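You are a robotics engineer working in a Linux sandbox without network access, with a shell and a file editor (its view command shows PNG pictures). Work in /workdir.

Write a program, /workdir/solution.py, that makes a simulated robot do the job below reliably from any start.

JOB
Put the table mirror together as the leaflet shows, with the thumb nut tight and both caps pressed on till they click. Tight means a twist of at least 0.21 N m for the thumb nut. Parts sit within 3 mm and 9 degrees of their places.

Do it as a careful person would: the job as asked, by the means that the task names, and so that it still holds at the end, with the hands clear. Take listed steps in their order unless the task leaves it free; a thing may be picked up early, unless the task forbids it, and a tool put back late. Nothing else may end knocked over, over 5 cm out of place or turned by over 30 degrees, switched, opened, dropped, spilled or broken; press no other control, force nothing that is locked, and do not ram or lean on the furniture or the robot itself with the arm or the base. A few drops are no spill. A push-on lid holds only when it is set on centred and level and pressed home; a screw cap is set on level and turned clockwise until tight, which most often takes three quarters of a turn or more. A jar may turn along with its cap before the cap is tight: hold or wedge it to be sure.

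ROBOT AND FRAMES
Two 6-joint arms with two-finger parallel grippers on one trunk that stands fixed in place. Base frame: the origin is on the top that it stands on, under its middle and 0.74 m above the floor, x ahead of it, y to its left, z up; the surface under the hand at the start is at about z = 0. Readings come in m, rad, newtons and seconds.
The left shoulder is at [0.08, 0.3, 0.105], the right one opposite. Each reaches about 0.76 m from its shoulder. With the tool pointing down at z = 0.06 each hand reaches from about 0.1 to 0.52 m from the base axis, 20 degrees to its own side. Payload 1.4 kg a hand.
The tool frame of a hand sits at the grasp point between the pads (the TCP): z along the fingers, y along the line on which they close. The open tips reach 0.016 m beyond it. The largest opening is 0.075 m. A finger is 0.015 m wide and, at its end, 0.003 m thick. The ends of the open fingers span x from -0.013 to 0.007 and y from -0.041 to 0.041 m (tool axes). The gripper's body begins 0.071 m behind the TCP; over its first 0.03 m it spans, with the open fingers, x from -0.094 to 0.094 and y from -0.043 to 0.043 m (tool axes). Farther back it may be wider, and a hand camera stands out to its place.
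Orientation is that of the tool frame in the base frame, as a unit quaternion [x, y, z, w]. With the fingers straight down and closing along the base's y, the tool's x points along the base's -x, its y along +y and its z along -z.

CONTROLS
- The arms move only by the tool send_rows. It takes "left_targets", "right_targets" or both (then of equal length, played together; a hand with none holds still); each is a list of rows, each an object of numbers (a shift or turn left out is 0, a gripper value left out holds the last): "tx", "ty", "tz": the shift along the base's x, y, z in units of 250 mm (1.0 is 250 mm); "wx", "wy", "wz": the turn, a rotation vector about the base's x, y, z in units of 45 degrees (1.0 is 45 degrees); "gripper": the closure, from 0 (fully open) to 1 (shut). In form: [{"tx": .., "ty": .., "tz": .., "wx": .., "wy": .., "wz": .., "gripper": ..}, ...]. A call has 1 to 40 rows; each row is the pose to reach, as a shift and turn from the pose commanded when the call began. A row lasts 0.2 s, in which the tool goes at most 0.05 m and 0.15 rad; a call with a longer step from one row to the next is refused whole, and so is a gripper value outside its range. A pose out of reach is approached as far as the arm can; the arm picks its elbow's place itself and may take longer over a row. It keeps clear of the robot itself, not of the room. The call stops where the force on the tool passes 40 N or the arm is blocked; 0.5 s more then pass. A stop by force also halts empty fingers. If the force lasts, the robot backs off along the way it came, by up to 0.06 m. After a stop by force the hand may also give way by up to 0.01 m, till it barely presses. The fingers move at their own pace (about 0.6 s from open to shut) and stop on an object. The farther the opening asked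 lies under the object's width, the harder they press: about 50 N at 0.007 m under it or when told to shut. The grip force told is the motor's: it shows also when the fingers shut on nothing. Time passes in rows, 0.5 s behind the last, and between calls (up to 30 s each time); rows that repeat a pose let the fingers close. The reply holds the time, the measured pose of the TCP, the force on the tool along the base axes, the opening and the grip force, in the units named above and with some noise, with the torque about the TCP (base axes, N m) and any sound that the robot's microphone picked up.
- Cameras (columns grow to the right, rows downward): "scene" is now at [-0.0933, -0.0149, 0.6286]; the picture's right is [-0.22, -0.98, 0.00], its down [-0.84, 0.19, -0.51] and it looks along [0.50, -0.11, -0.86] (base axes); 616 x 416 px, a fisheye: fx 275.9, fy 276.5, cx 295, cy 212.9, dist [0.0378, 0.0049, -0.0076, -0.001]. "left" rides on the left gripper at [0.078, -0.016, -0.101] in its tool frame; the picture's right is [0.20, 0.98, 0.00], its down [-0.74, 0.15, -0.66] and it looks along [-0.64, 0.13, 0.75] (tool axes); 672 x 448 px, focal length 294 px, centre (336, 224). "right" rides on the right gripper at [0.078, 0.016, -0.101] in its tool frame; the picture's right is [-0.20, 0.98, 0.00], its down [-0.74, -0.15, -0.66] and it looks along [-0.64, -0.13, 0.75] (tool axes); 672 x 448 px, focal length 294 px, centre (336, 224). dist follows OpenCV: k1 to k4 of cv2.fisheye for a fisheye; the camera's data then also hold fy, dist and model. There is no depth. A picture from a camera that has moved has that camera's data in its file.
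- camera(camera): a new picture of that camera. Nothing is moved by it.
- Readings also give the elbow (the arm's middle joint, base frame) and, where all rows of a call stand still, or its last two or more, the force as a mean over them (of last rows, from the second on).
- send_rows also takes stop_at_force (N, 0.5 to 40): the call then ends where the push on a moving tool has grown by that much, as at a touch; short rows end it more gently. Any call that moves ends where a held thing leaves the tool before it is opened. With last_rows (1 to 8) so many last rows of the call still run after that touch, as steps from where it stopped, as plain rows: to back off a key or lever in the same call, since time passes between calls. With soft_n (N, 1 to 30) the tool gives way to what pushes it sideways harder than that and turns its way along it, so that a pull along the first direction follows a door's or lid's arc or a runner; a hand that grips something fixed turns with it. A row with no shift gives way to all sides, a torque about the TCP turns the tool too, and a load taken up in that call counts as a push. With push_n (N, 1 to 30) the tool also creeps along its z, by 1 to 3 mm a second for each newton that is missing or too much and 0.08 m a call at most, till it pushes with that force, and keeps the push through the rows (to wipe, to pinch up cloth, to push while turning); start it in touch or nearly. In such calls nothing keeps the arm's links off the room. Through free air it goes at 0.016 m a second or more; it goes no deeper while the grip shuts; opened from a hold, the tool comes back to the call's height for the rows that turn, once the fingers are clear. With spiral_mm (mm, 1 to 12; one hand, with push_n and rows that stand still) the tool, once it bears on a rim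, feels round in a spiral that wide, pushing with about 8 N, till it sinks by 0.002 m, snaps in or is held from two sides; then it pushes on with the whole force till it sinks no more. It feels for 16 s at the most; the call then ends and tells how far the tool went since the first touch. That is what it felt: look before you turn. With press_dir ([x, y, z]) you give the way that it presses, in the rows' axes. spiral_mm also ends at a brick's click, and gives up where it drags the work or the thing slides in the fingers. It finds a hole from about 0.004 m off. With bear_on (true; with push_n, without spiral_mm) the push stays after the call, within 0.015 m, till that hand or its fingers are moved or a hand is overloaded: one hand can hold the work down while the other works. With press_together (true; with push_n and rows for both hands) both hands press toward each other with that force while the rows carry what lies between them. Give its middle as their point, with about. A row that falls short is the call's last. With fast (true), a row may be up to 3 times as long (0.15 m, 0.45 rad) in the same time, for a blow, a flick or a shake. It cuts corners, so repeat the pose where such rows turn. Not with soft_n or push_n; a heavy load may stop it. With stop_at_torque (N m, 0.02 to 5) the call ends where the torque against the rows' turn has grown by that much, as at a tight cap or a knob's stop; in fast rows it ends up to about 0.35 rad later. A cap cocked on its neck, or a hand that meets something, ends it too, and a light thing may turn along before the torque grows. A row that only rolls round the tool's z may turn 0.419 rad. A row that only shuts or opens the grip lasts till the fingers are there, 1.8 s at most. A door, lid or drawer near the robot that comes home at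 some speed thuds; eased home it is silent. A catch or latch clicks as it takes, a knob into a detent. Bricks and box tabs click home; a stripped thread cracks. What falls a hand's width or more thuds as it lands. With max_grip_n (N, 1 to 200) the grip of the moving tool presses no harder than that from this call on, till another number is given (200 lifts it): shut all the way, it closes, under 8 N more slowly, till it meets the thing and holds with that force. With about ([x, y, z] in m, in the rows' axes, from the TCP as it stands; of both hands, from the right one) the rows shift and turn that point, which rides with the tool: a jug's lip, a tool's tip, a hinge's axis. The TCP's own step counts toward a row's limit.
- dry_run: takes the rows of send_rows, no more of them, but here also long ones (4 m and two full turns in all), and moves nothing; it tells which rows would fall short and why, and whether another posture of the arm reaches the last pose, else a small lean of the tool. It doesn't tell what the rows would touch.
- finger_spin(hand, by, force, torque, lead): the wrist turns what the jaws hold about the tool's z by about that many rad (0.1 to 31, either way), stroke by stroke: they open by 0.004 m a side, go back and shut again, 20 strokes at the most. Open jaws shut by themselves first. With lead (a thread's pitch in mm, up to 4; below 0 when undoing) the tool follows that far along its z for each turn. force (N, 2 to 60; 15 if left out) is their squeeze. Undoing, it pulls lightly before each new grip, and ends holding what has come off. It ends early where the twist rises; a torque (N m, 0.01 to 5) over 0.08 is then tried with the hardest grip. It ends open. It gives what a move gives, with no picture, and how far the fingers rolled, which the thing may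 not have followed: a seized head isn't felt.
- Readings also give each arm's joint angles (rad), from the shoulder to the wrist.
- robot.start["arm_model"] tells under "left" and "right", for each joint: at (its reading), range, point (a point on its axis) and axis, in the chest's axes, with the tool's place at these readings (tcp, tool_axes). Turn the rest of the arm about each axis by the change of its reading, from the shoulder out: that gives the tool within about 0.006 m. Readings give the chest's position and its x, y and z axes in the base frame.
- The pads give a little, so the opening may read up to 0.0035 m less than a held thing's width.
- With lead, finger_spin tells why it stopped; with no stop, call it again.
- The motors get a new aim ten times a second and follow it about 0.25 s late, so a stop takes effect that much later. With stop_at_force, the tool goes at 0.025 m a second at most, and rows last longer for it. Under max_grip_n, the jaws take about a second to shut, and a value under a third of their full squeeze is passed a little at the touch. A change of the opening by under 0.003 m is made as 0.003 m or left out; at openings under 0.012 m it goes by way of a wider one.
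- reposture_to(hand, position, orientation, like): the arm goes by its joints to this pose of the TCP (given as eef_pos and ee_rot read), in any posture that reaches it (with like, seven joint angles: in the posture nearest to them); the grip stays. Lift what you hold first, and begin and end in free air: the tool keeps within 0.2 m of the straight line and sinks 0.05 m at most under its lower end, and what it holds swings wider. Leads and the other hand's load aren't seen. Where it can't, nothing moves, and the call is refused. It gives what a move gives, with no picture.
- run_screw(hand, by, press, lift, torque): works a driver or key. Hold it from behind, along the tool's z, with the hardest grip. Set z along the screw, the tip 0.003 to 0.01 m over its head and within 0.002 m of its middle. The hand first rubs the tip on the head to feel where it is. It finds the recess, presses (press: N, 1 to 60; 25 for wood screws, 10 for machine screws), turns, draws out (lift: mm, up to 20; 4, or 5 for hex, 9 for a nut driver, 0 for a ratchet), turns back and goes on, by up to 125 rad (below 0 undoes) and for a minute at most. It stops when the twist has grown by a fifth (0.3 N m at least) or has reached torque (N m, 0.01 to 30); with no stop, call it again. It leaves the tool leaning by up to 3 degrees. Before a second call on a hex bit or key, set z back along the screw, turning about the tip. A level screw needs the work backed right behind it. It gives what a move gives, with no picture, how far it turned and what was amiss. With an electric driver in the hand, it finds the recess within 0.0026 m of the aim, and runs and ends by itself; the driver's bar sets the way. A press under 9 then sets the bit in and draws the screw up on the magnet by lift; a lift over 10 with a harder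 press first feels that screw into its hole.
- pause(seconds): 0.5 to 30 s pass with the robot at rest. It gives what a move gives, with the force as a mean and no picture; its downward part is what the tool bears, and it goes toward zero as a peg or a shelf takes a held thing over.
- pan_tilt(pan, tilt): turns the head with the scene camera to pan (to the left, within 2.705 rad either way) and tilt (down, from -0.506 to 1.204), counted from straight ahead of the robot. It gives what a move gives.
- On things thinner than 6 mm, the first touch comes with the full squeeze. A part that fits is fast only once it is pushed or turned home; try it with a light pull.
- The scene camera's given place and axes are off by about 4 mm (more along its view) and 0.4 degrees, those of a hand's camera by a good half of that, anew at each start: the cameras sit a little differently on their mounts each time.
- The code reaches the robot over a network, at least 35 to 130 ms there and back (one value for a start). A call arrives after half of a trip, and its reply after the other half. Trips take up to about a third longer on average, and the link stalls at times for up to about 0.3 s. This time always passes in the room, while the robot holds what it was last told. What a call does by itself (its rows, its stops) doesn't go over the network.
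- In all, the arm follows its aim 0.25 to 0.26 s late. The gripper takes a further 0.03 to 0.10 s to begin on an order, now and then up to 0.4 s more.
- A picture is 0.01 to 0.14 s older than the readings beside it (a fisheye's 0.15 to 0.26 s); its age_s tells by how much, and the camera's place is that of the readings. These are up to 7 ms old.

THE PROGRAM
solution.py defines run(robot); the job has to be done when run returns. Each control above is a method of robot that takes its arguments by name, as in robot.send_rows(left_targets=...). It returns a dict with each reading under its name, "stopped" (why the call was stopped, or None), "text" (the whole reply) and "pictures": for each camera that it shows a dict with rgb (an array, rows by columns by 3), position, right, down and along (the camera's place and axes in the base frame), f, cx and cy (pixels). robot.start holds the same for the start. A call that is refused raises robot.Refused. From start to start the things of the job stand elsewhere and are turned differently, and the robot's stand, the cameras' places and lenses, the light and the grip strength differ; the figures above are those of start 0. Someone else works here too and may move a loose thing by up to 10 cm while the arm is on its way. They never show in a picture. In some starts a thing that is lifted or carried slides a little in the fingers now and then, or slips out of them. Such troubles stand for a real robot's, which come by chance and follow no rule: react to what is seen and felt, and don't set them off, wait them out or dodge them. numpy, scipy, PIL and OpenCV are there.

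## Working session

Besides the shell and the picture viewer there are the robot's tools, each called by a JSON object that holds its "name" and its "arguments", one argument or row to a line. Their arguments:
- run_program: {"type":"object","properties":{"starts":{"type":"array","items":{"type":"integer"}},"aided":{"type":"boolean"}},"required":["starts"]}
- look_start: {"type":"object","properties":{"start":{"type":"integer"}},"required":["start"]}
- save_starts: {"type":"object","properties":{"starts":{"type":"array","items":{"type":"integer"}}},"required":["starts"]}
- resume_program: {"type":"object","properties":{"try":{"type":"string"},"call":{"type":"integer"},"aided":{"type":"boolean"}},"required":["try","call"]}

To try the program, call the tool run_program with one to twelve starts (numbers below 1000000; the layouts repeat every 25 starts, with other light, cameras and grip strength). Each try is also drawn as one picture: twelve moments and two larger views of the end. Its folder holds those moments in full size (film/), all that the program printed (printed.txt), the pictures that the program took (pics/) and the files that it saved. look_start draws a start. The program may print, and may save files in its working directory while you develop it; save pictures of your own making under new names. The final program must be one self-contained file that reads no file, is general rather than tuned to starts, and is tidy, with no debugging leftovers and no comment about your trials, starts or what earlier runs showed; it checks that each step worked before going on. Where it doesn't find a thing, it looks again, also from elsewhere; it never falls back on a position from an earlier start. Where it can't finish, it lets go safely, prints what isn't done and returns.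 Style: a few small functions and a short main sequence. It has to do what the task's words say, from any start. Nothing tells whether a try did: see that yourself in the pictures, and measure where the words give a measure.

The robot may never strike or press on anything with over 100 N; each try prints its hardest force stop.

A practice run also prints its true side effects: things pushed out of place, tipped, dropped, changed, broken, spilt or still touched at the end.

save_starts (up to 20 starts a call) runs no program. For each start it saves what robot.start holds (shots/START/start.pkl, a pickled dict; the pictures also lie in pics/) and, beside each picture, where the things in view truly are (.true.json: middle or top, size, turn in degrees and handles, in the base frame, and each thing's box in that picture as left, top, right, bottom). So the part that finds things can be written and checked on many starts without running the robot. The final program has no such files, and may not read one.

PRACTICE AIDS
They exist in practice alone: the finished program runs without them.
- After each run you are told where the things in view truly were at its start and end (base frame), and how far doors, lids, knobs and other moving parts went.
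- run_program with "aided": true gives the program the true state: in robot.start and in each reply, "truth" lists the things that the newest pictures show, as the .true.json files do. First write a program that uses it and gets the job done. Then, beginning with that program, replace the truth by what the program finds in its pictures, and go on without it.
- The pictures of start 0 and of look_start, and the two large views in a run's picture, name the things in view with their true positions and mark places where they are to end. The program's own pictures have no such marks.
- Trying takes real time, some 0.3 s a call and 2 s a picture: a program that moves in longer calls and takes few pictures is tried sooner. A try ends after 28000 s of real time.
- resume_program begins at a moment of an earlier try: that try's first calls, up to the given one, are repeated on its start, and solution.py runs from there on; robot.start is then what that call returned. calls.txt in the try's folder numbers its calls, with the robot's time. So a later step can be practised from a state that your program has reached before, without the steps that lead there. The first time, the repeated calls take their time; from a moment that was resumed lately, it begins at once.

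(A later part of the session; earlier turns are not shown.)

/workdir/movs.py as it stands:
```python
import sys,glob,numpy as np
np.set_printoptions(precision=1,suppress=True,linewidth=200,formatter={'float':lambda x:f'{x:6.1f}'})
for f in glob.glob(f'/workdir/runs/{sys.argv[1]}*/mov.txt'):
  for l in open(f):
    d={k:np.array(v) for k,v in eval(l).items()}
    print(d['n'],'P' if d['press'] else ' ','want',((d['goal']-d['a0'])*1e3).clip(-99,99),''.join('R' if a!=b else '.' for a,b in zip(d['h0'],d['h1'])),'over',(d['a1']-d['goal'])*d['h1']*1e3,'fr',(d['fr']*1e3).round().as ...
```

{"name": "run_program", "arguments": {
  "starts": [0],
  "aided": true
}}

```text
start 0: the program ran to its end; ended at 135 s after 105 calls; force stops 0; side effects: tm crossbar is still touched; picture: runs/013_start0/film.png
truly, at the start (base frame, m): mirror foot middle [0.185, -0.196, 0.044], turned -16.0 degrees; cream column middle [0.365, -0.129, 0.025], turned -31.0 degrees; crossbar middle [0.136, 0.051, 0.016], turned -50.0 degrees; forked post middle [0.243, 0.035, 0.059], turned -45.0 degrees; forked post middle [0.289, -0.012, 0.059], turned -45.0 degrees; round mirror middle [0.591, -0.314, 0.08], turned -45.0 degrees; thumb nut middle [0.469, -0.347, 0.008], turned -103.0 degrees; post cap middle [0.487, -0.452, 0.009], turned -33.0 degrees; post cap middle [0.393, -0.305, 0.009], turned -77.0 degrees; leaflet middle [0.563, 0.046, 0.133], turned -47.0 degrees
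truly, at the end (base frame, m): mirror foot middle [0.125, -0.076, 0.044], turned 90.0 degrees; cream column middle [0.125, -0.076, 0.041], turned 25.0 degrees; crossbar middle [0.126, -0.077, 0.082], turned -89.0 degrees; forked post middle [0.243, 0.035, 0.059], turned -45.0 degrees; forked post middle [0.289, -0.012, 0.059], turned -45.0 degrees; round mirror middle [0.591, -0.314, 0.08], turned -45.0 degrees; thumb nut middle [0.469, -0.347, 0.008], turned -103.0 degrees; post cap middle [0.487, -0.452, 0.009], turned -33.0 degrees; leaflet middle [0.563, 0.046, 0.133], turned -47.0 degrees
]
[67] insert 2 [-0.4  0.1  3.6 -0.  -0.   0.1] [1.1, -0.1, 1.0]
[68] insert -3 [-0.4 -0.1  1.  -0.1 -0.   0.1] [1.2, -0.6, 7.5]
[69] look r foo 0.95/140 cro 0.90/63 hol 0.92/97 pos2 0.65/130 col 0.83/127
[69] seen [-0.2  0.3  1.2 -0.1  0.  -0. ]
[72] look r foo 0.99/148 cro 0.89/116 hol 0.94/105 !pos2 0.65/104 col 0.88/148
[72] rest [-0.   0.7  0.5 -0.3  0.1 -2.3]
[72] CHECKPOINT column_in
[72] crossbar right style 1 1.2022425475674403
[74] look r foo 1.00/25 hol 0.90/28 pos1 0.98/62 cro 0.95/189
[77] look r hol 0.83/18 cro 0.85/172
[77] pick err [-1.7 -0.6  1.5  0.2  0.2 -0.1]
[79] look r hol 0.83/18 cro 0.92/157
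[79] pick err [-1.3 -1.   0.2 -0.1 -0.5 -0.2]
[81] look r hol 0.83/18 cro 0.92/167
[81] pick err [-0.8 -0.7 -0.  -0.  -0.3  0.3]
[83] look r hol 0.89/18 cro 0.90/164
[83] pick err [-0.1 -0.7 -0.2 -0.  -0.1 -0. ]
[84] width 0.0223
[85] look r hol 0.89/17 cro 0.91/99
[85] in hand [ 1.8 -0.1 -0.5  0.   0.3 -0.1]
[87] look r hol 0.86/18 cro 0.84/100
[87] in hand [ 1.4 -0.1 -0.5 -0.1  0.4 -0.1]
[89] look r cro 0.76/102 foo 1.00/86 hol 0.92/147 pos2 0.76/242 pos1 0.87/132 col 0.97/58
[89] steer [-0.9  1.2  7.   0.3  0.8 -0.2] sd [0.4 0.2 0.4 0.3 0.2 0.5]
[91] look r cro 0.80/102 foo 1.00/91 hol 0.91/147 pos2 0.74/241 pos1 0.87/136 col 0.85/51
[91] steer [-0.6 -0.8  0.9  0.1  0.3  0.1] sd [0.3 0.2 0.3 0.2 0.2 0.3]
[93] look r cro 0.78/103 foo 1.00/95 hol 0.91/148 pos2 0.78/240 pos1 0.86/130 col 0.93/52
[93] steer [ 1.  -0.  -0.5 -0.1 -0.4  0.2] sd [0.3 0.2 0.3 0.2 0.2 0.3]
[95] look r cro 0.77/102 foo 1.00/94 hol 0.91/147 pos2 0.78/242 pos1 0.86/129 col 0.93/56
[95] steer [ 0.6  0.7 -0.6  0.2 -0.3  0.1] sd [0.3 0.2 0.3 0.2 0.2 0.2]
[97] look r cro 0.80/102 foo 1.00/92 hol 0.93/146 pos2 0.77/239 pos1 0.88/133 col 0.92/50
[97] steer [-0.7 -0.5 -0.4 -0.1  0.1 -0.1] sd [0.3 0.2 0.3 0.2 0.1 0.2]
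[99] look r cro 0.83/102 foo 1.00/94 hol 0.91/146 pos2 0.78/239 pos1 0.90/130 col 0.92/53
[99] steer [ 0.1 -0.2 -0.2 -0.2 -0.  -0.2] sd [0.3 0.2 0.3 0.2 0.1 0.2]
[99] CHECKPOINT crossbar_above
[100] insert 17 [ 0.7  0.2 17.8  0.1 -0.   0.1] [0.0, -0.5, 0.5]
[101] insert 11 [ 0.4  0.4 12.1  0.2  0.1  0.2] [0.2, -0.3, 1.2]
[102] insert 6 [0.3 0.4 8.4 0.2 0.1 0.2] [-1.6, -0.4, 3.2]
[103] insert 2 [-0.3  0.7  2.9  0.2  0.2  0.2] [0.6, -0.6, 1.2]
[104] insert -3 [-0.2  0.2  1.1  0.2  0.2  0.2] [0.1, 0.2, 6.8]
[105] look r cro 0.79/102 foo 0.98/109 hol 0.93/148 pos2 0.78/242 pos1 0.89/117 col 0.87/54
[105] seen [-0.5  0.5  1.5  0.2  0.2  0.2]
[105] CHECKPOINT crossbar_in
```

```bash
cd /workdir; python movs.py 013 | cut -c1-150
```

```text
1   want [ -10.8  -99.0   99.0   21.8   10.0  -15.2] RRRRRR over [  -0.5    5.4    3.2    0.6    1.2   -3.0] fr [ 5 16 13 10 10 10]
2   want [  -7.6  -99.0   99.0  -73.5   13.0  -14.9] RRRRRR over [  -1.8   -3.7    0.7   -3.0    4.7   -4.2] fr [ 5 23 13 10 10 10]
3   want [  24.8   30.3   21.2   23.7   22.9   22.3] RR...R over [   1.5    4.4    2.0   -1.7    1.8   -2.9] fr [ 5  5 14 13 10 11]
4   want [ -51.5  -54.4  -52.0  -48.3  -51.8  -47.1] RRRRRR over [  -1.3   -2.3   12.4   -4.7   -0.1   -1.8] fr [ 5  6 11 13 10 11]
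5   want [  48.7   47.7   62.4   45.3   49.9   48.2] RRRRRR over [  -4.1    3.2    1.0    1.3   -0.1   -0.6] fr [ 6  5 11 14 10 11]
6   want [ -45.9  -53.2  -51.0  -51.4  -49.9  -49.4] RRRRRR over [  -4.4    3.1   -1.5    0.9   -0.2   -2.9] fr [ 7  5 11 12 10 12]
7   want [  45.6   53.1   48.5   50.9   49.8   47.1] RRRRRR over [  -7.4    5.6   -1.9   -3.1   -7.8   -9.8] fr [ 8  3 12 14 12 14]
8   want [ -17.6  -30.6  -23.1  -21.9  -17.2  -15.2] RRRRRR over [  -0.3   -4.0    1.7   -2.1   -1.1   -2.8] fr [ 8  5 11 13 12 14]
9   want [  24.4   21.8   22.7   22.2   20.3   21.4] RR.R.R over [   5.4    1.2    1.3   -1.9   -1.3   -1.2] fr [ 4  6 14 13 10 10]
10   want [ -55.4  -51.2  -51.3  -48.1  -48.7  -48.8] RRRRRR over [  -2.2    7.7    2.3    3.5   -2.6   -4.4] fr [ 4  5 13 12 11 11]
11   want [  47.8   57.7   52.3   53.5   47.4   45.6] RRRRRR over [  -6.8    6.8    1.3   -1.5   -8.9   -9.3] fr [ 5  4 13 13 12 13]
12   want [ -43.2  -56.7  -51.3  -48.5  -41.1  -40.7] RRRRRR over [   1.0    6.7   -1.9   -0.4   -2.1   -0.8] fr [ 5  3 13 12 13 13]
13   want [  51.0   56.7   48.1   49.6   47.9   49.2] RRRRRR over [   5.9    1.0   -1.2    3.8    3.3   12.4] fr [ 4  3 14 13 12 11]
14   want [ -30.9  -26.0  -23.8  -28.8  -28.3  -37.4] RRRRRR over [   3.4   -4.2    1.6    1.1    3.4    7.0] fr [ 3  4 13 11 11  9]
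16   want [  99.0   99.0   99.0  -47.4    3.3   99.0] RRR.RR over [  -4.7   -7.2    1.5   -3.5   -0.6   -4.5] fr [ 3  4 13 12 11  9]
18   want [  30.4  -19.6   19.1  -25.9   -6.1   36.0] .R..R. over [  -3.0  -13.0   -1.6   -1.6    0.9   -6.7] fr [ 3  7 13  9 11  9]
21   want [   2.5   17.1   99.0  -99.0   -1.1    3.1] .R.... over [   2.0   -8.7    0.8    0.9   -1.1    0.4] fr [ 3  7 13  9 11  9]
23   want [  -0.5    2.5    7.2   -3.8   -2.0    2.1] R..... over [   0.3   -1.2    3.5    4.2   -0.0   -2.1] fr [ 3  7 13  9 11  9]
27   want [  -0.4  -11.6  -40.2   51.8    0.0   -0.4] .RRR.. over [   0.3   -9.9   -9.9  -21.5   -0.0    1.3] fr [ 3  9 15 10 11  9]
29   want [  99.0   99.0  -99.0   -5.5    5.7  -99.0] RR..RR over [   3.6    6.6   -4.3    1.0  -17.7   -6.0] fr [ 3  9 15 10 11  9]
31   want [  -2.8   15.2    2.0  -33.8    9.9   -9.2] R.RR.. over [  -1.1   -5.9    6.1    3.4   -2.9   -0.4] fr [ 4 11 14 10 11  9]
33   want [  -3.2   13.9   15.9  -25.5    1.0   -1.5] ...... over [  -0.6   -4.0   -3.6   -7.2   -1.0    3.1] fr [ 4 12 14 10 11  9]
35   want [   1.4  -36.9  -99.0   99.0    0.0    1.4] RRRR.R over [  -0.8   -1.6   16.3    9.9    3.0   -0.9] fr [ 4 12 14 10 11  9]
37   want [ -99.0   99.0  -69.9  -99.0   31.1   99.0] RR.RR. over [   0.3   -3.5   -1.8   -4.6   -3.7   -1.0] fr [ 4 11 14 10 11  9]
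40   want [  -3.4   76.6   66.6  -99.0   -4.8   -9.8] ..R..R over [  -3.4    0.6    3.2   -3.7   -4.8   -6.5] fr [ 4 14 14 12 11 11]
42   want [  -3.7    0.0    1.0   -8.8   -3.7   -5.7] ...... over [   0.3    2.0   -1.0    2.2    1.2   -0.9] fr [ 4 15 13 12 11 11]
44   want [  -0.1   -2.1    0.3    2.7    0.9   -4.3] .R.RR. over [  -0.1   -1.2    4.2   -2.8   -0.9    1.6] fr [ 4 15 13 12 11 11]
46   want [  -0.1   -1.3   -4.1    1.9    0.3   -1.0] ..R... over [  -0.1   -1.3    9.7   11.3    3.2    2.4] fr [ 4 15 11 12 11 11]
48   want [   0.0   -0.5    7.2  -10.3   -3.1    0.7] ..RRRR over [  -0.0   -0.4   -2.2    3.7    0.3    1.5] fr [ 4 15 12 11 11 10]
51   want [  -0.4  -12.8  -33.8   46.6   -0.1   -0.4] ..RR.. over [  -0.2   -3.9    1.6    4.2   -0.0    0.4] fr [ 4 15 12 11 11 10]
53   want [  99.0  -99.0   96.1   99.0  -38.8  -99.0] R.R.RR over [  -8.1   -4.1   -9.6    3.3   -6.2    2.5] fr [ 4 15 12 11 11 10]
55   want [   7.9   -8.6   40.6  -42.4    3.3    7.4] ...R.R over [   0.9    4.0    4.4   -1.9    1.3   -1.3] fr [ 4 10 12 11 11 11]
57   want [  -2.5    2.9   -3.3   -1.5   -1.8   -2.0] RRR.RR over [  -0.6   -0.9   -3.4    1.0   -0.3    0.7] fr [ 4 10 13 11 11 10]
59   want [  -1.4    0.1   -3.7    0.2   -0.7   -1.2] ...... over [  -0.4    2.2    1.5   -0.5    2.0   -1.1] fr [ 4 10 13 11 11 10]
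61   want [  -0.9   -2.9    1.7   -1.4    1.5   -1.3] .RR.R. over [  -0.9    3.2    3.3    5.9    2.4    0.1] fr [ 4  9 12 11 11 10]
63   want [  -0.8    3.1   -2.0    6.2   -3.4    0.0] .RRRR. over [  -0.8   -2.6   -0.5    1.1   -3.4   -0.0] fr [ 4  9 12 11 12 10]
65 P want [  -0.5    1.0   44.3  -45.3   -3.4    0.4] ..RR.. over [  -0.5    3.7  -11.6   -9.1   -2.0    0.4] fr [ 4  9 12 11 12 10]
66 P want [   1.0   -0.4   99.0  -99.0   -1.3    1.8] R...RR over [   1.4    0.8   -4.5   -4.6    1.3   -0.2] fr [ 4 10 12 11 12 10]
67 P want [   0.9   24.2   99.0  -99.0   -0.4    2.3] ...... over [   2.9   -1.4   -5.6   -7.3    1.5    1.4] fr [ 4 10 12 11 12 10]
68 P want [  -2.3    6.8   21.7  -28.4   -1.1   -0.9] ...... over [   2.3   -2.8  -14.5  -19.1    1.1    0.9] fr [ 4 10 12 11 12 10]
71 P want [  -2.4  -88.4  -99.0   99.0   -0.7   -2.3] .RRR.R over [   4.1   -3.3   13.2    8.8    3.2   -1.0] fr [ 4 10 12 11 12 10]
73   want [  50.4   99.0  -99.0  -67.9  -99.0  -99.0] .R.RR. over [  -3.3   -0.8    0.6   -7.2    3.7    0.5] fr [ 4  9 12 11 12 10]
76   want [  22.5   59.4   82.4  -99.0    5.6   19.6] ..R.RR over [  -4.7   -4.5    5.2   -1.6   -5.6   -3.9] fr [ 4 17 11 10 13 11]
78   want [   5.2    6.8   -4.9   -3.5    4.9    4.1] ..R... over [   2.5   -1.2   -1.9   -3.9    7.5    4.6] fr [ 4 17 11 10 13 11]
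80   want [  -2.6    1.4   -2.4   -3.4   -8.1   -4.7] R...RR over [  -1.8   -1.0   -2.4   -1.4   -4.6    3.0] fr [ 4 17 11 10 14 11]
82   want [  -2.3    1.5   -2.9   -1.2   -5.0    2.6] .....R over [  -1.4   -1.7   -3.6    2.0   -0.9    1.7] fr [ 4 17 11 10 14 10]
86   want [  -0.4  -14.6  -29.8   44.5   -0.0   -0.3] .R.R.. over [  -0.0  -11.0   -9.9  -14.9    2.6    2.0] fr [ 4 19 11 12 14 10]
88   want [ -70.3  -99.0   99.0   99.0   99.0   99.0] ..R... over [  -3.7   -1.0  -17.7    9.7   -3.7   -0.8] fr [ 4 19 11 12 14 10]
90   want [   3.5   10.5   18.8  -15.0   -1.1   -0.3] RR.R.. over [   2.2   -5.9    1.5    2.4   -0.9    0.3] fr [ 4 13 11 12 14 10]
92   want [  -4.4    4.7   -0.5    1.8   -0.9   -1.8] R..R.R over [   0.6    3.9   -0.2    4.5    1.9    2.5] fr [ 4 13 11 11 14 10]
94   want [   0.7   -4.3    1.5   -5.0    0.6    3.8] RR.RRR over [   0.2   -3.6   -1.4   -2.0    6.0   -3.0] fr [ 3 13 11 11 12 10]
96   want [  -1.1   -3.4    0.4   -1.7   -5.2    2.5] R...R. over [  -1.1   -0.5    0.9    2.9    0.9    3.6] fr [ 4 13 11 11 12 10]
98   want [  -0.9   -1.1   -0.5    3.0    1.6   -3.0] ..RRRR over [   1.7   -0.7    0.1    0.3   -1.6   -1.5] fr [ 4 13 11 11 13 11]
100 P want [   1.5    0.7   30.5  -32.3    2.2   -1.8] RRRR.. over [   0.4   -3.0   -0.8   -3.5    1.8    2.0] fr [ 4 13 11 11 13 11]
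101 P want [   0.1    4.9   23.0  -27.5   -1.8    2.4] ...... over [   0.1   -4.8   -0.2   -2.2    1.8    4.1] fr [ 4 13 11 11 13 11]
102 P want [   0.3    6.8   18.5  -22.3   -1.8    4.5] ...... over [   0.3   -4.1   -6.2   -8.1    2.0    4.3] fr [ 4 13 11 11 13 11]
103 P want [  -0.0    6.0   20.6  -24.3   -2.0    4.5] ...... over [   0.0   -2.1   -1.7   -0.7    2.0    4.3] fr [ 4 13 11 11 13 11]
104 P want [   0.3    4.8   19.5  -21.0   -1.9    4.5] ...... over [   1.5   -5.4  -11.7  -13.1    2.2    3.1] fr [ 4 13 11 11 13 11]
```

```bash
cd /workdir; ls; wc -l src/*.py *.py
```

```text
ba0.pkl
ba0.py
build.py
cal0.pkl
cal0.py
cal1.py
core.py
dev.py
dump.py
exp.py
exp1.py
exp2.py
exp3.py
kin.py
lib0.py
masks.pkl
movs.py
old
ov.py
ovs.py
pics
runs
sheet.py
shots
solution.py
src
start0
t_site.py
t_tour.py
vis0.py
    77 src/a_frames.py
   162 src/b_shapes.py
    74 src/c_arm.py
    84 src/d_belief.py
   165 src/e_vision.py
    70 src/f_hand.py
   138 src/g_world.py
   217 src/h_plan.py
    66 src/i_skills.py
    56 ba0.py
     6 build.py
    37 cal0.py
    35 cal1.py
  1051 core.py
    86 dev.py
     7 dump.py
    58 exp.py
    48 exp1.py
     9 exp2.py
    20 exp3.py
    30 kin.py
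    97 lib0.py
     6 movs.py
    18 ov.py
     8 ovs.py
    10 sheet.py
  1209 solution.py
    22 t_site.py
    27 t_tour.py
   117 vis0.py
  4010 total
```

```bash
cd /workdir; cat src/a_frames.py src/b_shapes.py src/c_arm.py src/d_belief.py
```

```text
"""Puts the table mirror together as its leaflet shows.

The parts are found by colour and then measured by fitting their edges to the pictures. One Kalman
filter holds the parts' poses together with the errors of the arms and cameras, so that a held part
can be steered onto its seat. Lengths are in metres, except where a shape or table says millimetres.
"""
import itertools
import re

import cv2
import numpy as np
from scipy.sparse.csgraph import dijkstra
from scipy.spatial import ConvexHull
from scipy.spatial.distance import cdist
from scipy.spatial.transform import Rotation

MM, DEG = 1e-3, np.pi / 180
X, Y, Z = np.eye(3)
SIDES = ("left", "right")
inv, norm = np.linalg.inv, np.linalg.norm


class Trouble(Exception):
    """A step did not work out."""


# ---------------------------------------------------------------- frames

def frame(shift=(0, 0, 0), turn=(0, 0, 0)):
    """4 x 4 pose(s) from shift(s) and rotation vector(s)."""
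    shift, turn = np.broadcast_arrays(np.asarray(shift, float), np.asarray(turn, float))
    pose = np.zeros(shift.shape[:-1] + (4, 4))
    pose[..., :3, :3] = Rotation.from_rotvec(turn.reshape(-1, 3).copy()).as_matrix().reshape(shift.shape + (3,))
    pose[..., :3, 3], pose[..., 3, 3] = shift, 1
    return pose


def spin(angle, axis=Z):
    return frame(turn=np.multiply.outer(angle, axis))


def from_axes(origin, axes):
    return frame(origin, Rotation.from_matrix(np.transpose(axes)).as_rotvec())


def camera_pose(picture):
    return from_axes(picture["position"], [picture["right"], picture["down"], picture["along"]])


def unframe(pose):
    """Shift and rotation vector of a pose, as six numbers."""
    return np.r_[pose[:3, 3], Rotation.from_matrix(pose[:3, :3]).as_rotvec()]


def carry(pose, points):
    """Points moved by a pose, or by each of a stack of poses."""
    return points @ np.swapaxes(pose[..., :3, :3], -1, -2) + pose[..., None, :3, 3]


def line(start, end, pace):
    """Poses from just after the start to the end, at most this far apart."""
    step = unframe(inv(start) @ end)
    shares = np.linspace(0, 1, 2 + int(max(norm(step[:3]) / pace, norm(step[3:]) / 0.13)))[1:, None]
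    return start @ frame(shares * step[:3], shares * step[3:])


def adjoint(pose):
    """Turns a small motion given in the pose's own frame into one in the outer frame."""
    turn = pose[:3, :3]
    return np.block([[turn, np.cross(pose[:3, 3], turn.T).T], [np.zeros((3, 3)), turn]])


def spread(shift_mm, turn_deg):
    """Six standard deviations from one or three for the shift and one or three for the turn."""
    return np.r_[np.ones(3) * shift_mm * MM, np.ones(3) * turn_deg * DEG]


# ---------------------------------------------------------------- shapes (millimetres)

def square(a, b, z, x=0, y=0):
    return np.array([[x + a, y + b, z], [x - a, y + b, z], [x - a, y - b, z], [x + a, y - b, z]], float)


def ring(a, z, corners=12, b=None):
    angle = np.arange(corners) * 2 * np.pi / corners
    return np.c_[a * np.cos(angle), (b or a) * np.sin(angle), np.full(corners, z)]


def skin(corners, spacing):
    """Points about this far apart all over the convex hull of the corners."""
    points = []
    for a, b, c in corners[ConvexHull(corners).simplices]:
        steps = np.linspace(0, 1, int(max(norm(b - a), norm(c - a), norm(c - b)) / spacing) + 2)
        s, t = np.meshgrid(steps, steps)
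        points.append((a + s[..., None] * (b - a) + t[..., None] * (c - a))[s + t < 1.001])
    points = np.vstack([corners] + points)
    return points[np.unique(np.round(points / spacing), axis=0, return_index=True)[1]]


class Shape:
    """Edges to look for in pictures, and convex solids that hide things and stand in the way."""

    def __init__(self, colour=None, symmetry=2):
        self.colour, self.symmetry = colour, symmetry
        self.edges, self.faces = np.zeros((0, 2, 3)), np.zeros((0, 2, 3))
        self.painted = np.zeros(0, bool)
        self.solids, self.points, self.paint = [], np.zeros((0, 3)), np.zeros((0, 3))

    def lines(self, starts, ends, faces=0, painted=True):
        """Edges; one with the normals of two faces shows only where it is the outline."""
        edges = np.stack([starts, ends], 1) * MM
        self.edges = np.r_[self.edges, edges]
        self.faces = np.r_[self.faces, np.zeros_like(edges) + faces]
        self.painted = np.r_[self.painted, [painted] * len(edges)]
        return self

    def loop(self, corners, faces=0, painted=True):
        return self.lines(corners, np.roll(corners, -1, 0), faces, painted)

    def solid(self, corners, painted=True):
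        corners = np.reshape(corners, (-1, 3)) * MM
        planes = np.unique(ConvexHull(corners).equations.round(6), axis=0)
        self.solids.append((planes, corners))
        points = skin(corners, 3 * MM)
        self.points = np.r_[self.points, points]
        self.paint = np.r_[self.paint, points] if painted else self.paint
        return self

    def loft(self, loops, rounded=False, rims=None, solid=True, painted=True):
        """A body through a stack of loops; of a rounded one, only the listed rims are sharp."""
        loops = np.array(loops, float)
        normals = np.cross(np.roll(loops[:-1], -1, 1) - loops[:-1], loops[1:] - loops[:-1])
        for k, loop in enumerate(loops):
            if rims is None or k in rims:
                self.loop(loop, painted=painted)
            elif 0 < k < len(loops) - 1:
                self.loop(loop, np.stack([normals[k - 1], normals[k]], 1), painted)
            if k:
                faces = np.stack([np.roll(normals[k - 1], 1, 0), normals[k - 1]], 1)
                self.lines(loops[k - 1], loop, faces * rounded, painted)
        return self.solid(loops, painted) if solid else self

    def box(self, a, b, bottom, top, x=0, y=0, painted=True):
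        return self.loft([square(a, b, bottom, x, y), square(a, b, top, x, y)], painted=painted)


def foot_shape():
    profile = (0.985, 0), (1, 7.2), (0.985, 9.2), (0.6, 13.8), (0.1, 15.7)
    shape = Shape("orange").loft([ring(71.3 * k, z, 48, 55 * k) for k, z in profile], True, [0])
    shape.loft([ring(5, 15.7, 16), ring(5, 64.5, 16)], True, painted=False)
    shape.box(3.6, 3.6, 64.5, 74.5, painted=False)
    return shape.loft([ring(2.9, 74.5), ring(2.9, 86), ring(1.9, 87)], True, [], painted=False)


def crossbar_shape():
    shape = Shape("orange").box(68.5, 11.5, 0, 9.5).loop(square(3.8, 3.8, 9.5))
    for x in (-80, 80):
        shape.box(11.5, 11.5, 0, 31.5, x).loop(square(8.6, 8.6, 31.5, x))
    return shape


def post_shape():
    side = [(8, 0), (8, 102), (3.3, 102), (3.3, 80), (-3.3, 80), (-3.3, 102), (-8, 102), (-8, 0)]
    shape = Shape("cream").loft([np.c_[np.full(8, x), side] for x in (-8, 8)], solid=False)
    for y in (-5.65, 5.65):
        shape.solid([square(8, 2.35, z, 0, y) for z in (0, 102)])
    return shape.solid([square(8, 8, z) for z in (0, 80)])


def mirror_shape():
    def circle(radius, y):
        return ring(radius, y, 48)[:, [0, 2, 1]]
    shape = Shape("orange")
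    shape.loft([circle(66.3, -6.3), circle(67.3, -5.3), circle(67.3, 5.3), circle(66.3, 6.3)], True, [])
    shape.paint = shape.paint[norm(shape.paint[:, ::2], axis=1) > 61 * MM]
    for sign in (-1, 1):
        shape.loop(circle(60, 6.3 * sign)).box(8, 3, -5, 5, 79 * sign, painted=False)
    return shape


def stand_shape(length, x, a, b, height):
    return Shape("wood").box(length, 22, 0, 7).box(a, b, 7, height, -x).box(a, b, 7, height, x)


def leaflet_shape():
    front = np.array([[210.4, -96.3, 4.9], [210.4, 54.3, 265.2], [-210.4, 54.3, 265.2], [-210.4, -96.3, 4.9]])
    shape = Shape("cream", 1).loop(front).solid(np.r_[front, square(210.4, 96, 0)])
    shape.paint = shape.paint[shape.paint @ [0, -0.866, 0.5] > 83 * MM]
    return shape


SHAPES = {
    "foot": foot_shape(),
    "column": Shape("cream", 12).loft([ring(13.2, 0), ring(13.2, 50)], True).loop(ring(5.5, 50)),
    "crossbar": crossbar_shape(),
    "nut": Shape("grey", 12).loft([ring(15, 0), ring(15, 15)], True).loop(ring(3, 15)),
    "post": post_shape(),
    "mirror": mirror_shape(),
    "cap": Shape("orange", 4).loft([square(11.4, 11.4, 0), square(11.4, 11.4, 13.5), square(8.35, 8.35, 18)]),
    "holder": stand_shape(60, 33, 13.5, 13.5, 25.5),
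    "rack": stand_shape(100, 80, 6, 8.7, 86),
    "leaflet": leaflet_shape(),
}

# Sections of a finger from its tip to its root: z, x of its two edges, thickness.
FINGER = np.array([(14.7, -3, 6.7, 2.2), (8, -11.4, 7, 3.3), (-10, -24.4, 7, 6.5), (-22, -33, 7, 10.9),
                   (-50, -64, 7, 22.6), (-71, -94, 10, 27)])
FINGER_LOOPS = np.array([[(a, 0, z), (b, 0, z), (b, t, z), (a, t, z)] for z, a, b, t in FINGER])
OPEN = 74.9 * MM


def finger_shape():
    """One finger with its pad in the plane y = 0."""
    shape = Shape()
    for k in range(len(FINGER) - 1):
        shape.solid(FINGER_LOOPS[k:k + 2])
    return shape


def open_hand_shape():
    """The outline of the open fingers, which tells where the hand's camera truly sits."""
    shape = Shape()
    for line in ([(7, 22.6, -50), (7, 10.9, -22), (7, 6.5, -10), (7, 3.1, 9)],
                 [(6.7, 2.2, 14), (6.7, 0.2, 14)], [(4, 0, 14.7), (-3, 0, 14.7)],
                 [(-11.4, 0, 8), (-24.4, 0, -10), (-38.5, 0, -30)]):
        for sign in (-1, 1):
            corners = (np.array(line) + Y * OPEN / MM / 2) * [1, sign, 1]
            shape.lines(corners[:-1], corners[1:])
    return shape


SHAPES.update(finger=finger_shape(), hand=open_hand_shape(),
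              palm=Shape().box(52, 43, -101, -69, -42))


def shape_of(name):
    return SHAPES[name.split()[0]]


# ---------------------------------------------------------------- arm

class Linkage:
    """Forward and inverse kinematics of one arm, for single postures or stacks of them."""

    SQUARE = np.array([0, 0, 1, 1, 1, 0]) * np.pi / 2  # upper arm upright, tool straight down

    def __init__(self, start, side):
        model = start["arm_model"][side]
        self.used = [j for j, axis in enumerate(model["axis"]) if any(axis)]
        self.zero, self.limits, pivots, axes = (
            np.array(model[key], float)[self.used] for key in ("at", "range", "point", "axis"))
        self.pivots, self.axes = pivots + start["chest position"], axes / norm(axes, axis=1)[:, None]
        self.start_tool = from_axes(np.add(model["tcp"], start["chest position"]), model["tool_axes"])
        links = self.links(self.SQUARE)
        self.pivots = carry(links, self.pivots[:, None])[:, 0]
        self.pivots[:, 1] = self.pivots[0, 1]
        self.pivots[4:] = self.pivots[5, 0], self.pivots[0, 1], self.pivots[4, 2]
        self.axes = np.round(links[:, :3, :3] @ self.axes[..., None])[..., 0]
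        self.tool = frame((links[5] @ self.start_tool)[:3, 3], np.pi * Y)
        self.zero, self.drag = self.SQUARE, np.ones(6)

    def links(self, q):
        """How each link has moved from where it is in the square posture."""
        links = frame(turn=self.axes * (q - self.zero)[..., None])
        links[..., :3, 3] = self.pivots - (links[..., :3, :3] @ self.pivots[..., None])[..., 0]
        for j in range(1, 6):
            links[..., j, :, :] = links[..., j - 1, :, :] @ links[..., j, :, :]
        return links

    def forward(self, q):
        return self.links(q)[..., 5, :, :] @ self.tool

    def inverse(self, tool):
        """Joint angles for tool pose(s); beyond reach they lie outside the joints' ranges."""
        moved = tool @ inv(self.tool)
        wrist = carry(moved, self.pivots[5:])[..., 0, :] - self.pivots[0]
        heading = np.arctan2(wrist[..., 1], wrist[..., 0])
        m = spin(-heading) @ moved
        pitch = np.arctan2(m[..., 0, 2], m[..., 2, 2])
        in_plane = (self.pivots - self.pivots[0]) @ [1j, 0, 1]
        upper, fore, drop = np.diff(in_plane[1:5])
        span = wrist[..., 2] + 1j * norm(wrist[..., :2], axis=-1) - drop * np.exp(1j * pitch) - in_plane[1]
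        cosine = (abs(span) ** 2 - abs(upper) ** 2 - abs(fore) ** 2) / (2 * abs(upper * fore))
        elbow = np.arccos(np.clip(cosine, -1, 1)) - np.angle(fore / upper)
        shoulder = np.angle(span / (upper + fore * np.exp(1j * elbow)))
        angles = np.stack([heading, shoulder, elbow, pitch - shoulder - elbow,
                           np.arcsin(np.clip(-m[..., 1, 2], -1, 1)), np.arctan2(m[..., 1, 0], m[..., 1, 1])], -1)
        return self.zero + angles * self.axes.sum(1)

    def leeway(self, q):
        return np.minimum(q - self.limits[:, 0], self.limits[:, 1] - q).min(-1)

    def jacobian(self, q):
        """Motion of the tool, in its own frame, for a turn of each joint."""
        links = inv(self.forward(q)) @ self.links(q)
        axes = (links[:, :3, :3] @ self.axes[..., None])[..., 0]
        return np.c_[np.cross(carry(links, self.pivots[:, None])[:, 0], axes), axes].T

    def gravity(self, q):
        """Torque of the arm's own weight about each joint."""
        links, p = self.links(q), self.pivots
        centres = np.array([p[0], (p[1] + p[2]) / 2, (p[2] + p[3]) / 2, p[3], p[4], p[5] - [0.009, 0, 0.076]])
        weights = 9.81 * np.array([0, 1.5, 1, 0.45, 0.4, 0.7])[:, None]
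        centres, pivots = (carry(links, x[:, None])[..., 0, :] for x in (centres, p))
        arms = np.flip(np.cumsum(np.flip(weights * centres, -2), -2), -2) - np.cumsum(weights[::-1], 0)[::-1] * pivots
        return ((links[..., :3, :3] @ self.axes[..., None])[..., 0] * np.cross(arms, -Z)).sum(-1)

    def friction(self, q):
        """How far each joint trails its aim."""
        load = np.array([0, 2, 1.5, 8, 0, 0]) * abs(self.gravity(q))
        return self.drag * (np.array([5, 5, 6, 9, 10, 10]) + load) * 1e-3


# ---------------------------------------------------------------- what is where

class Belief:
    """Kalman filter over a tree of frames and the joints' error terms, six numbers each."""

    def __init__(self):
        self.value, self.parent, self.rows, self.arms = {}, {}, {}, {}
        self.cov = np.zeros((0, 0))

    def define(self, name, value, sigma, parent=None):
        """Enters a frame or term anew, with nothing known of it but this."""
        if name not in self.rows:
            self.rows[name] = slice(len(self.cov), len(self.cov) + 6)
            self.cov = np.pad(self.cov, (0, 6))
        self.value[name], self.parent[name] = value, parent
        self.cov[self.rows[name]] = self.cov[:, self.rows[name]] = 0
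        self.loosen(name, sigma)

    def loosen(self, name, sigma, along=np.eye(4)):
        """Allows for an unseen motion of a frame, about and along the axes of a pose within it."""
        effect = adjoint(along) * sigma
        self.cov[self.rows[name], self.rows[name]] += effect @ effect.T

    def fade(self, name, kept, sigma):
        """Lets an error term drift toward a new random value."""
        self.value[name] = frame(*np.split(unframe(self.value[name]) * kept, 2))
        self.cov[self.rows[name]] *= kept
        self.cov[:, self.rows[name]] *= kept
        self.loosen(name, sigma * np.sqrt(1 - kept ** 2))

    def locate(self, name):
        """Pose of a frame in the room, and how it depends on the filter's state."""
        if name is None:
            return np.eye(4), np.zeros((6, len(self.cov)))
        pose, jacobian = self.locate(self.parent[name])
        if name in self.arms:
            arm = self.arms[name]
            q = arm.q + arm.bend(arm.q)
            tool = arm.forward(q)
            pose, jacobian, joints = pose @ tool, adjoint(inv(tool)) @ jacobian, arm.jacobian(q)
            for term, factor in arm.terms(arm.q):
                jacobian[:, self.rows[term]] += joints * factor
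        jacobian = adjoint(inv(self.value[name])) @ jacobian
        jacobian[:, self.rows[name]] += np.eye(6)
        return pose @ self.value[name], jacobian

    def pose(self, name):
        return self.locate(name)[0]

    def relate(self, origin, name):
        """Pose of one frame as seen from another, and how it depends on the state."""
        (a, by_a), (b, by_b) = self.locate(origin), self.locate(name)
        return inv(a) @ b, by_b - adjoint(inv(b) @ a) @ by_a

    def doubt(self, origin, name):
        jacobian = self.relate(origin, name)[1]
        return jacobian @ self.cov @ jacobian.T + 1e-12 * np.eye(6)

    def settle(self, origin, name, pose, information):
        """Takes in a measurement, given the most likely relative pose that follows from it."""
        gain = self.cov @ self.relate(origin, name)[1].T
        doubt = self.doubt(origin, name)
        for _ in range(3):
            change = gain @ np.linalg.solve(doubt, unframe(inv(self.relate(origin, name)[0]) @ pose))
            for key, rows in self.rows.items():
                value, step = self.value[key], change[rows]
                self.value[key] = value + step if value.ndim == 1 else value @ frame(step[:3], step[3:])
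        self.cov -= gain @ np.linalg.solve(np.eye(6) + information @ doubt, information) @ gain.T
        self.cov = (self.cov + self.cov.T) / 2

    def insist(self, origin, name, pose, sigma):
        """Takes in that one frame has this pose as seen from another."""
        now, doubt = self.relate(origin, name)[0], self.doubt(origin, name)
        step = doubt @ np.linalg.solve(doubt + np.diag(sigma ** 2), unframe(inv(now) @ pose))
        self.settle(origin, name, now @ frame(step[:3], step[3:]), np.diag(sigma ** -2.0))

    def attach(self, name, parent):
        """From now on the frame rides with another parent."""
        pose, jacobian = self.relate(parent, name)
        change = np.eye(len(self.cov))
        change[self.rows[name]] = jacobian
        self.value[name], self.parent[name], self.cov = pose, parent, change @ self.cov @ change.T
```

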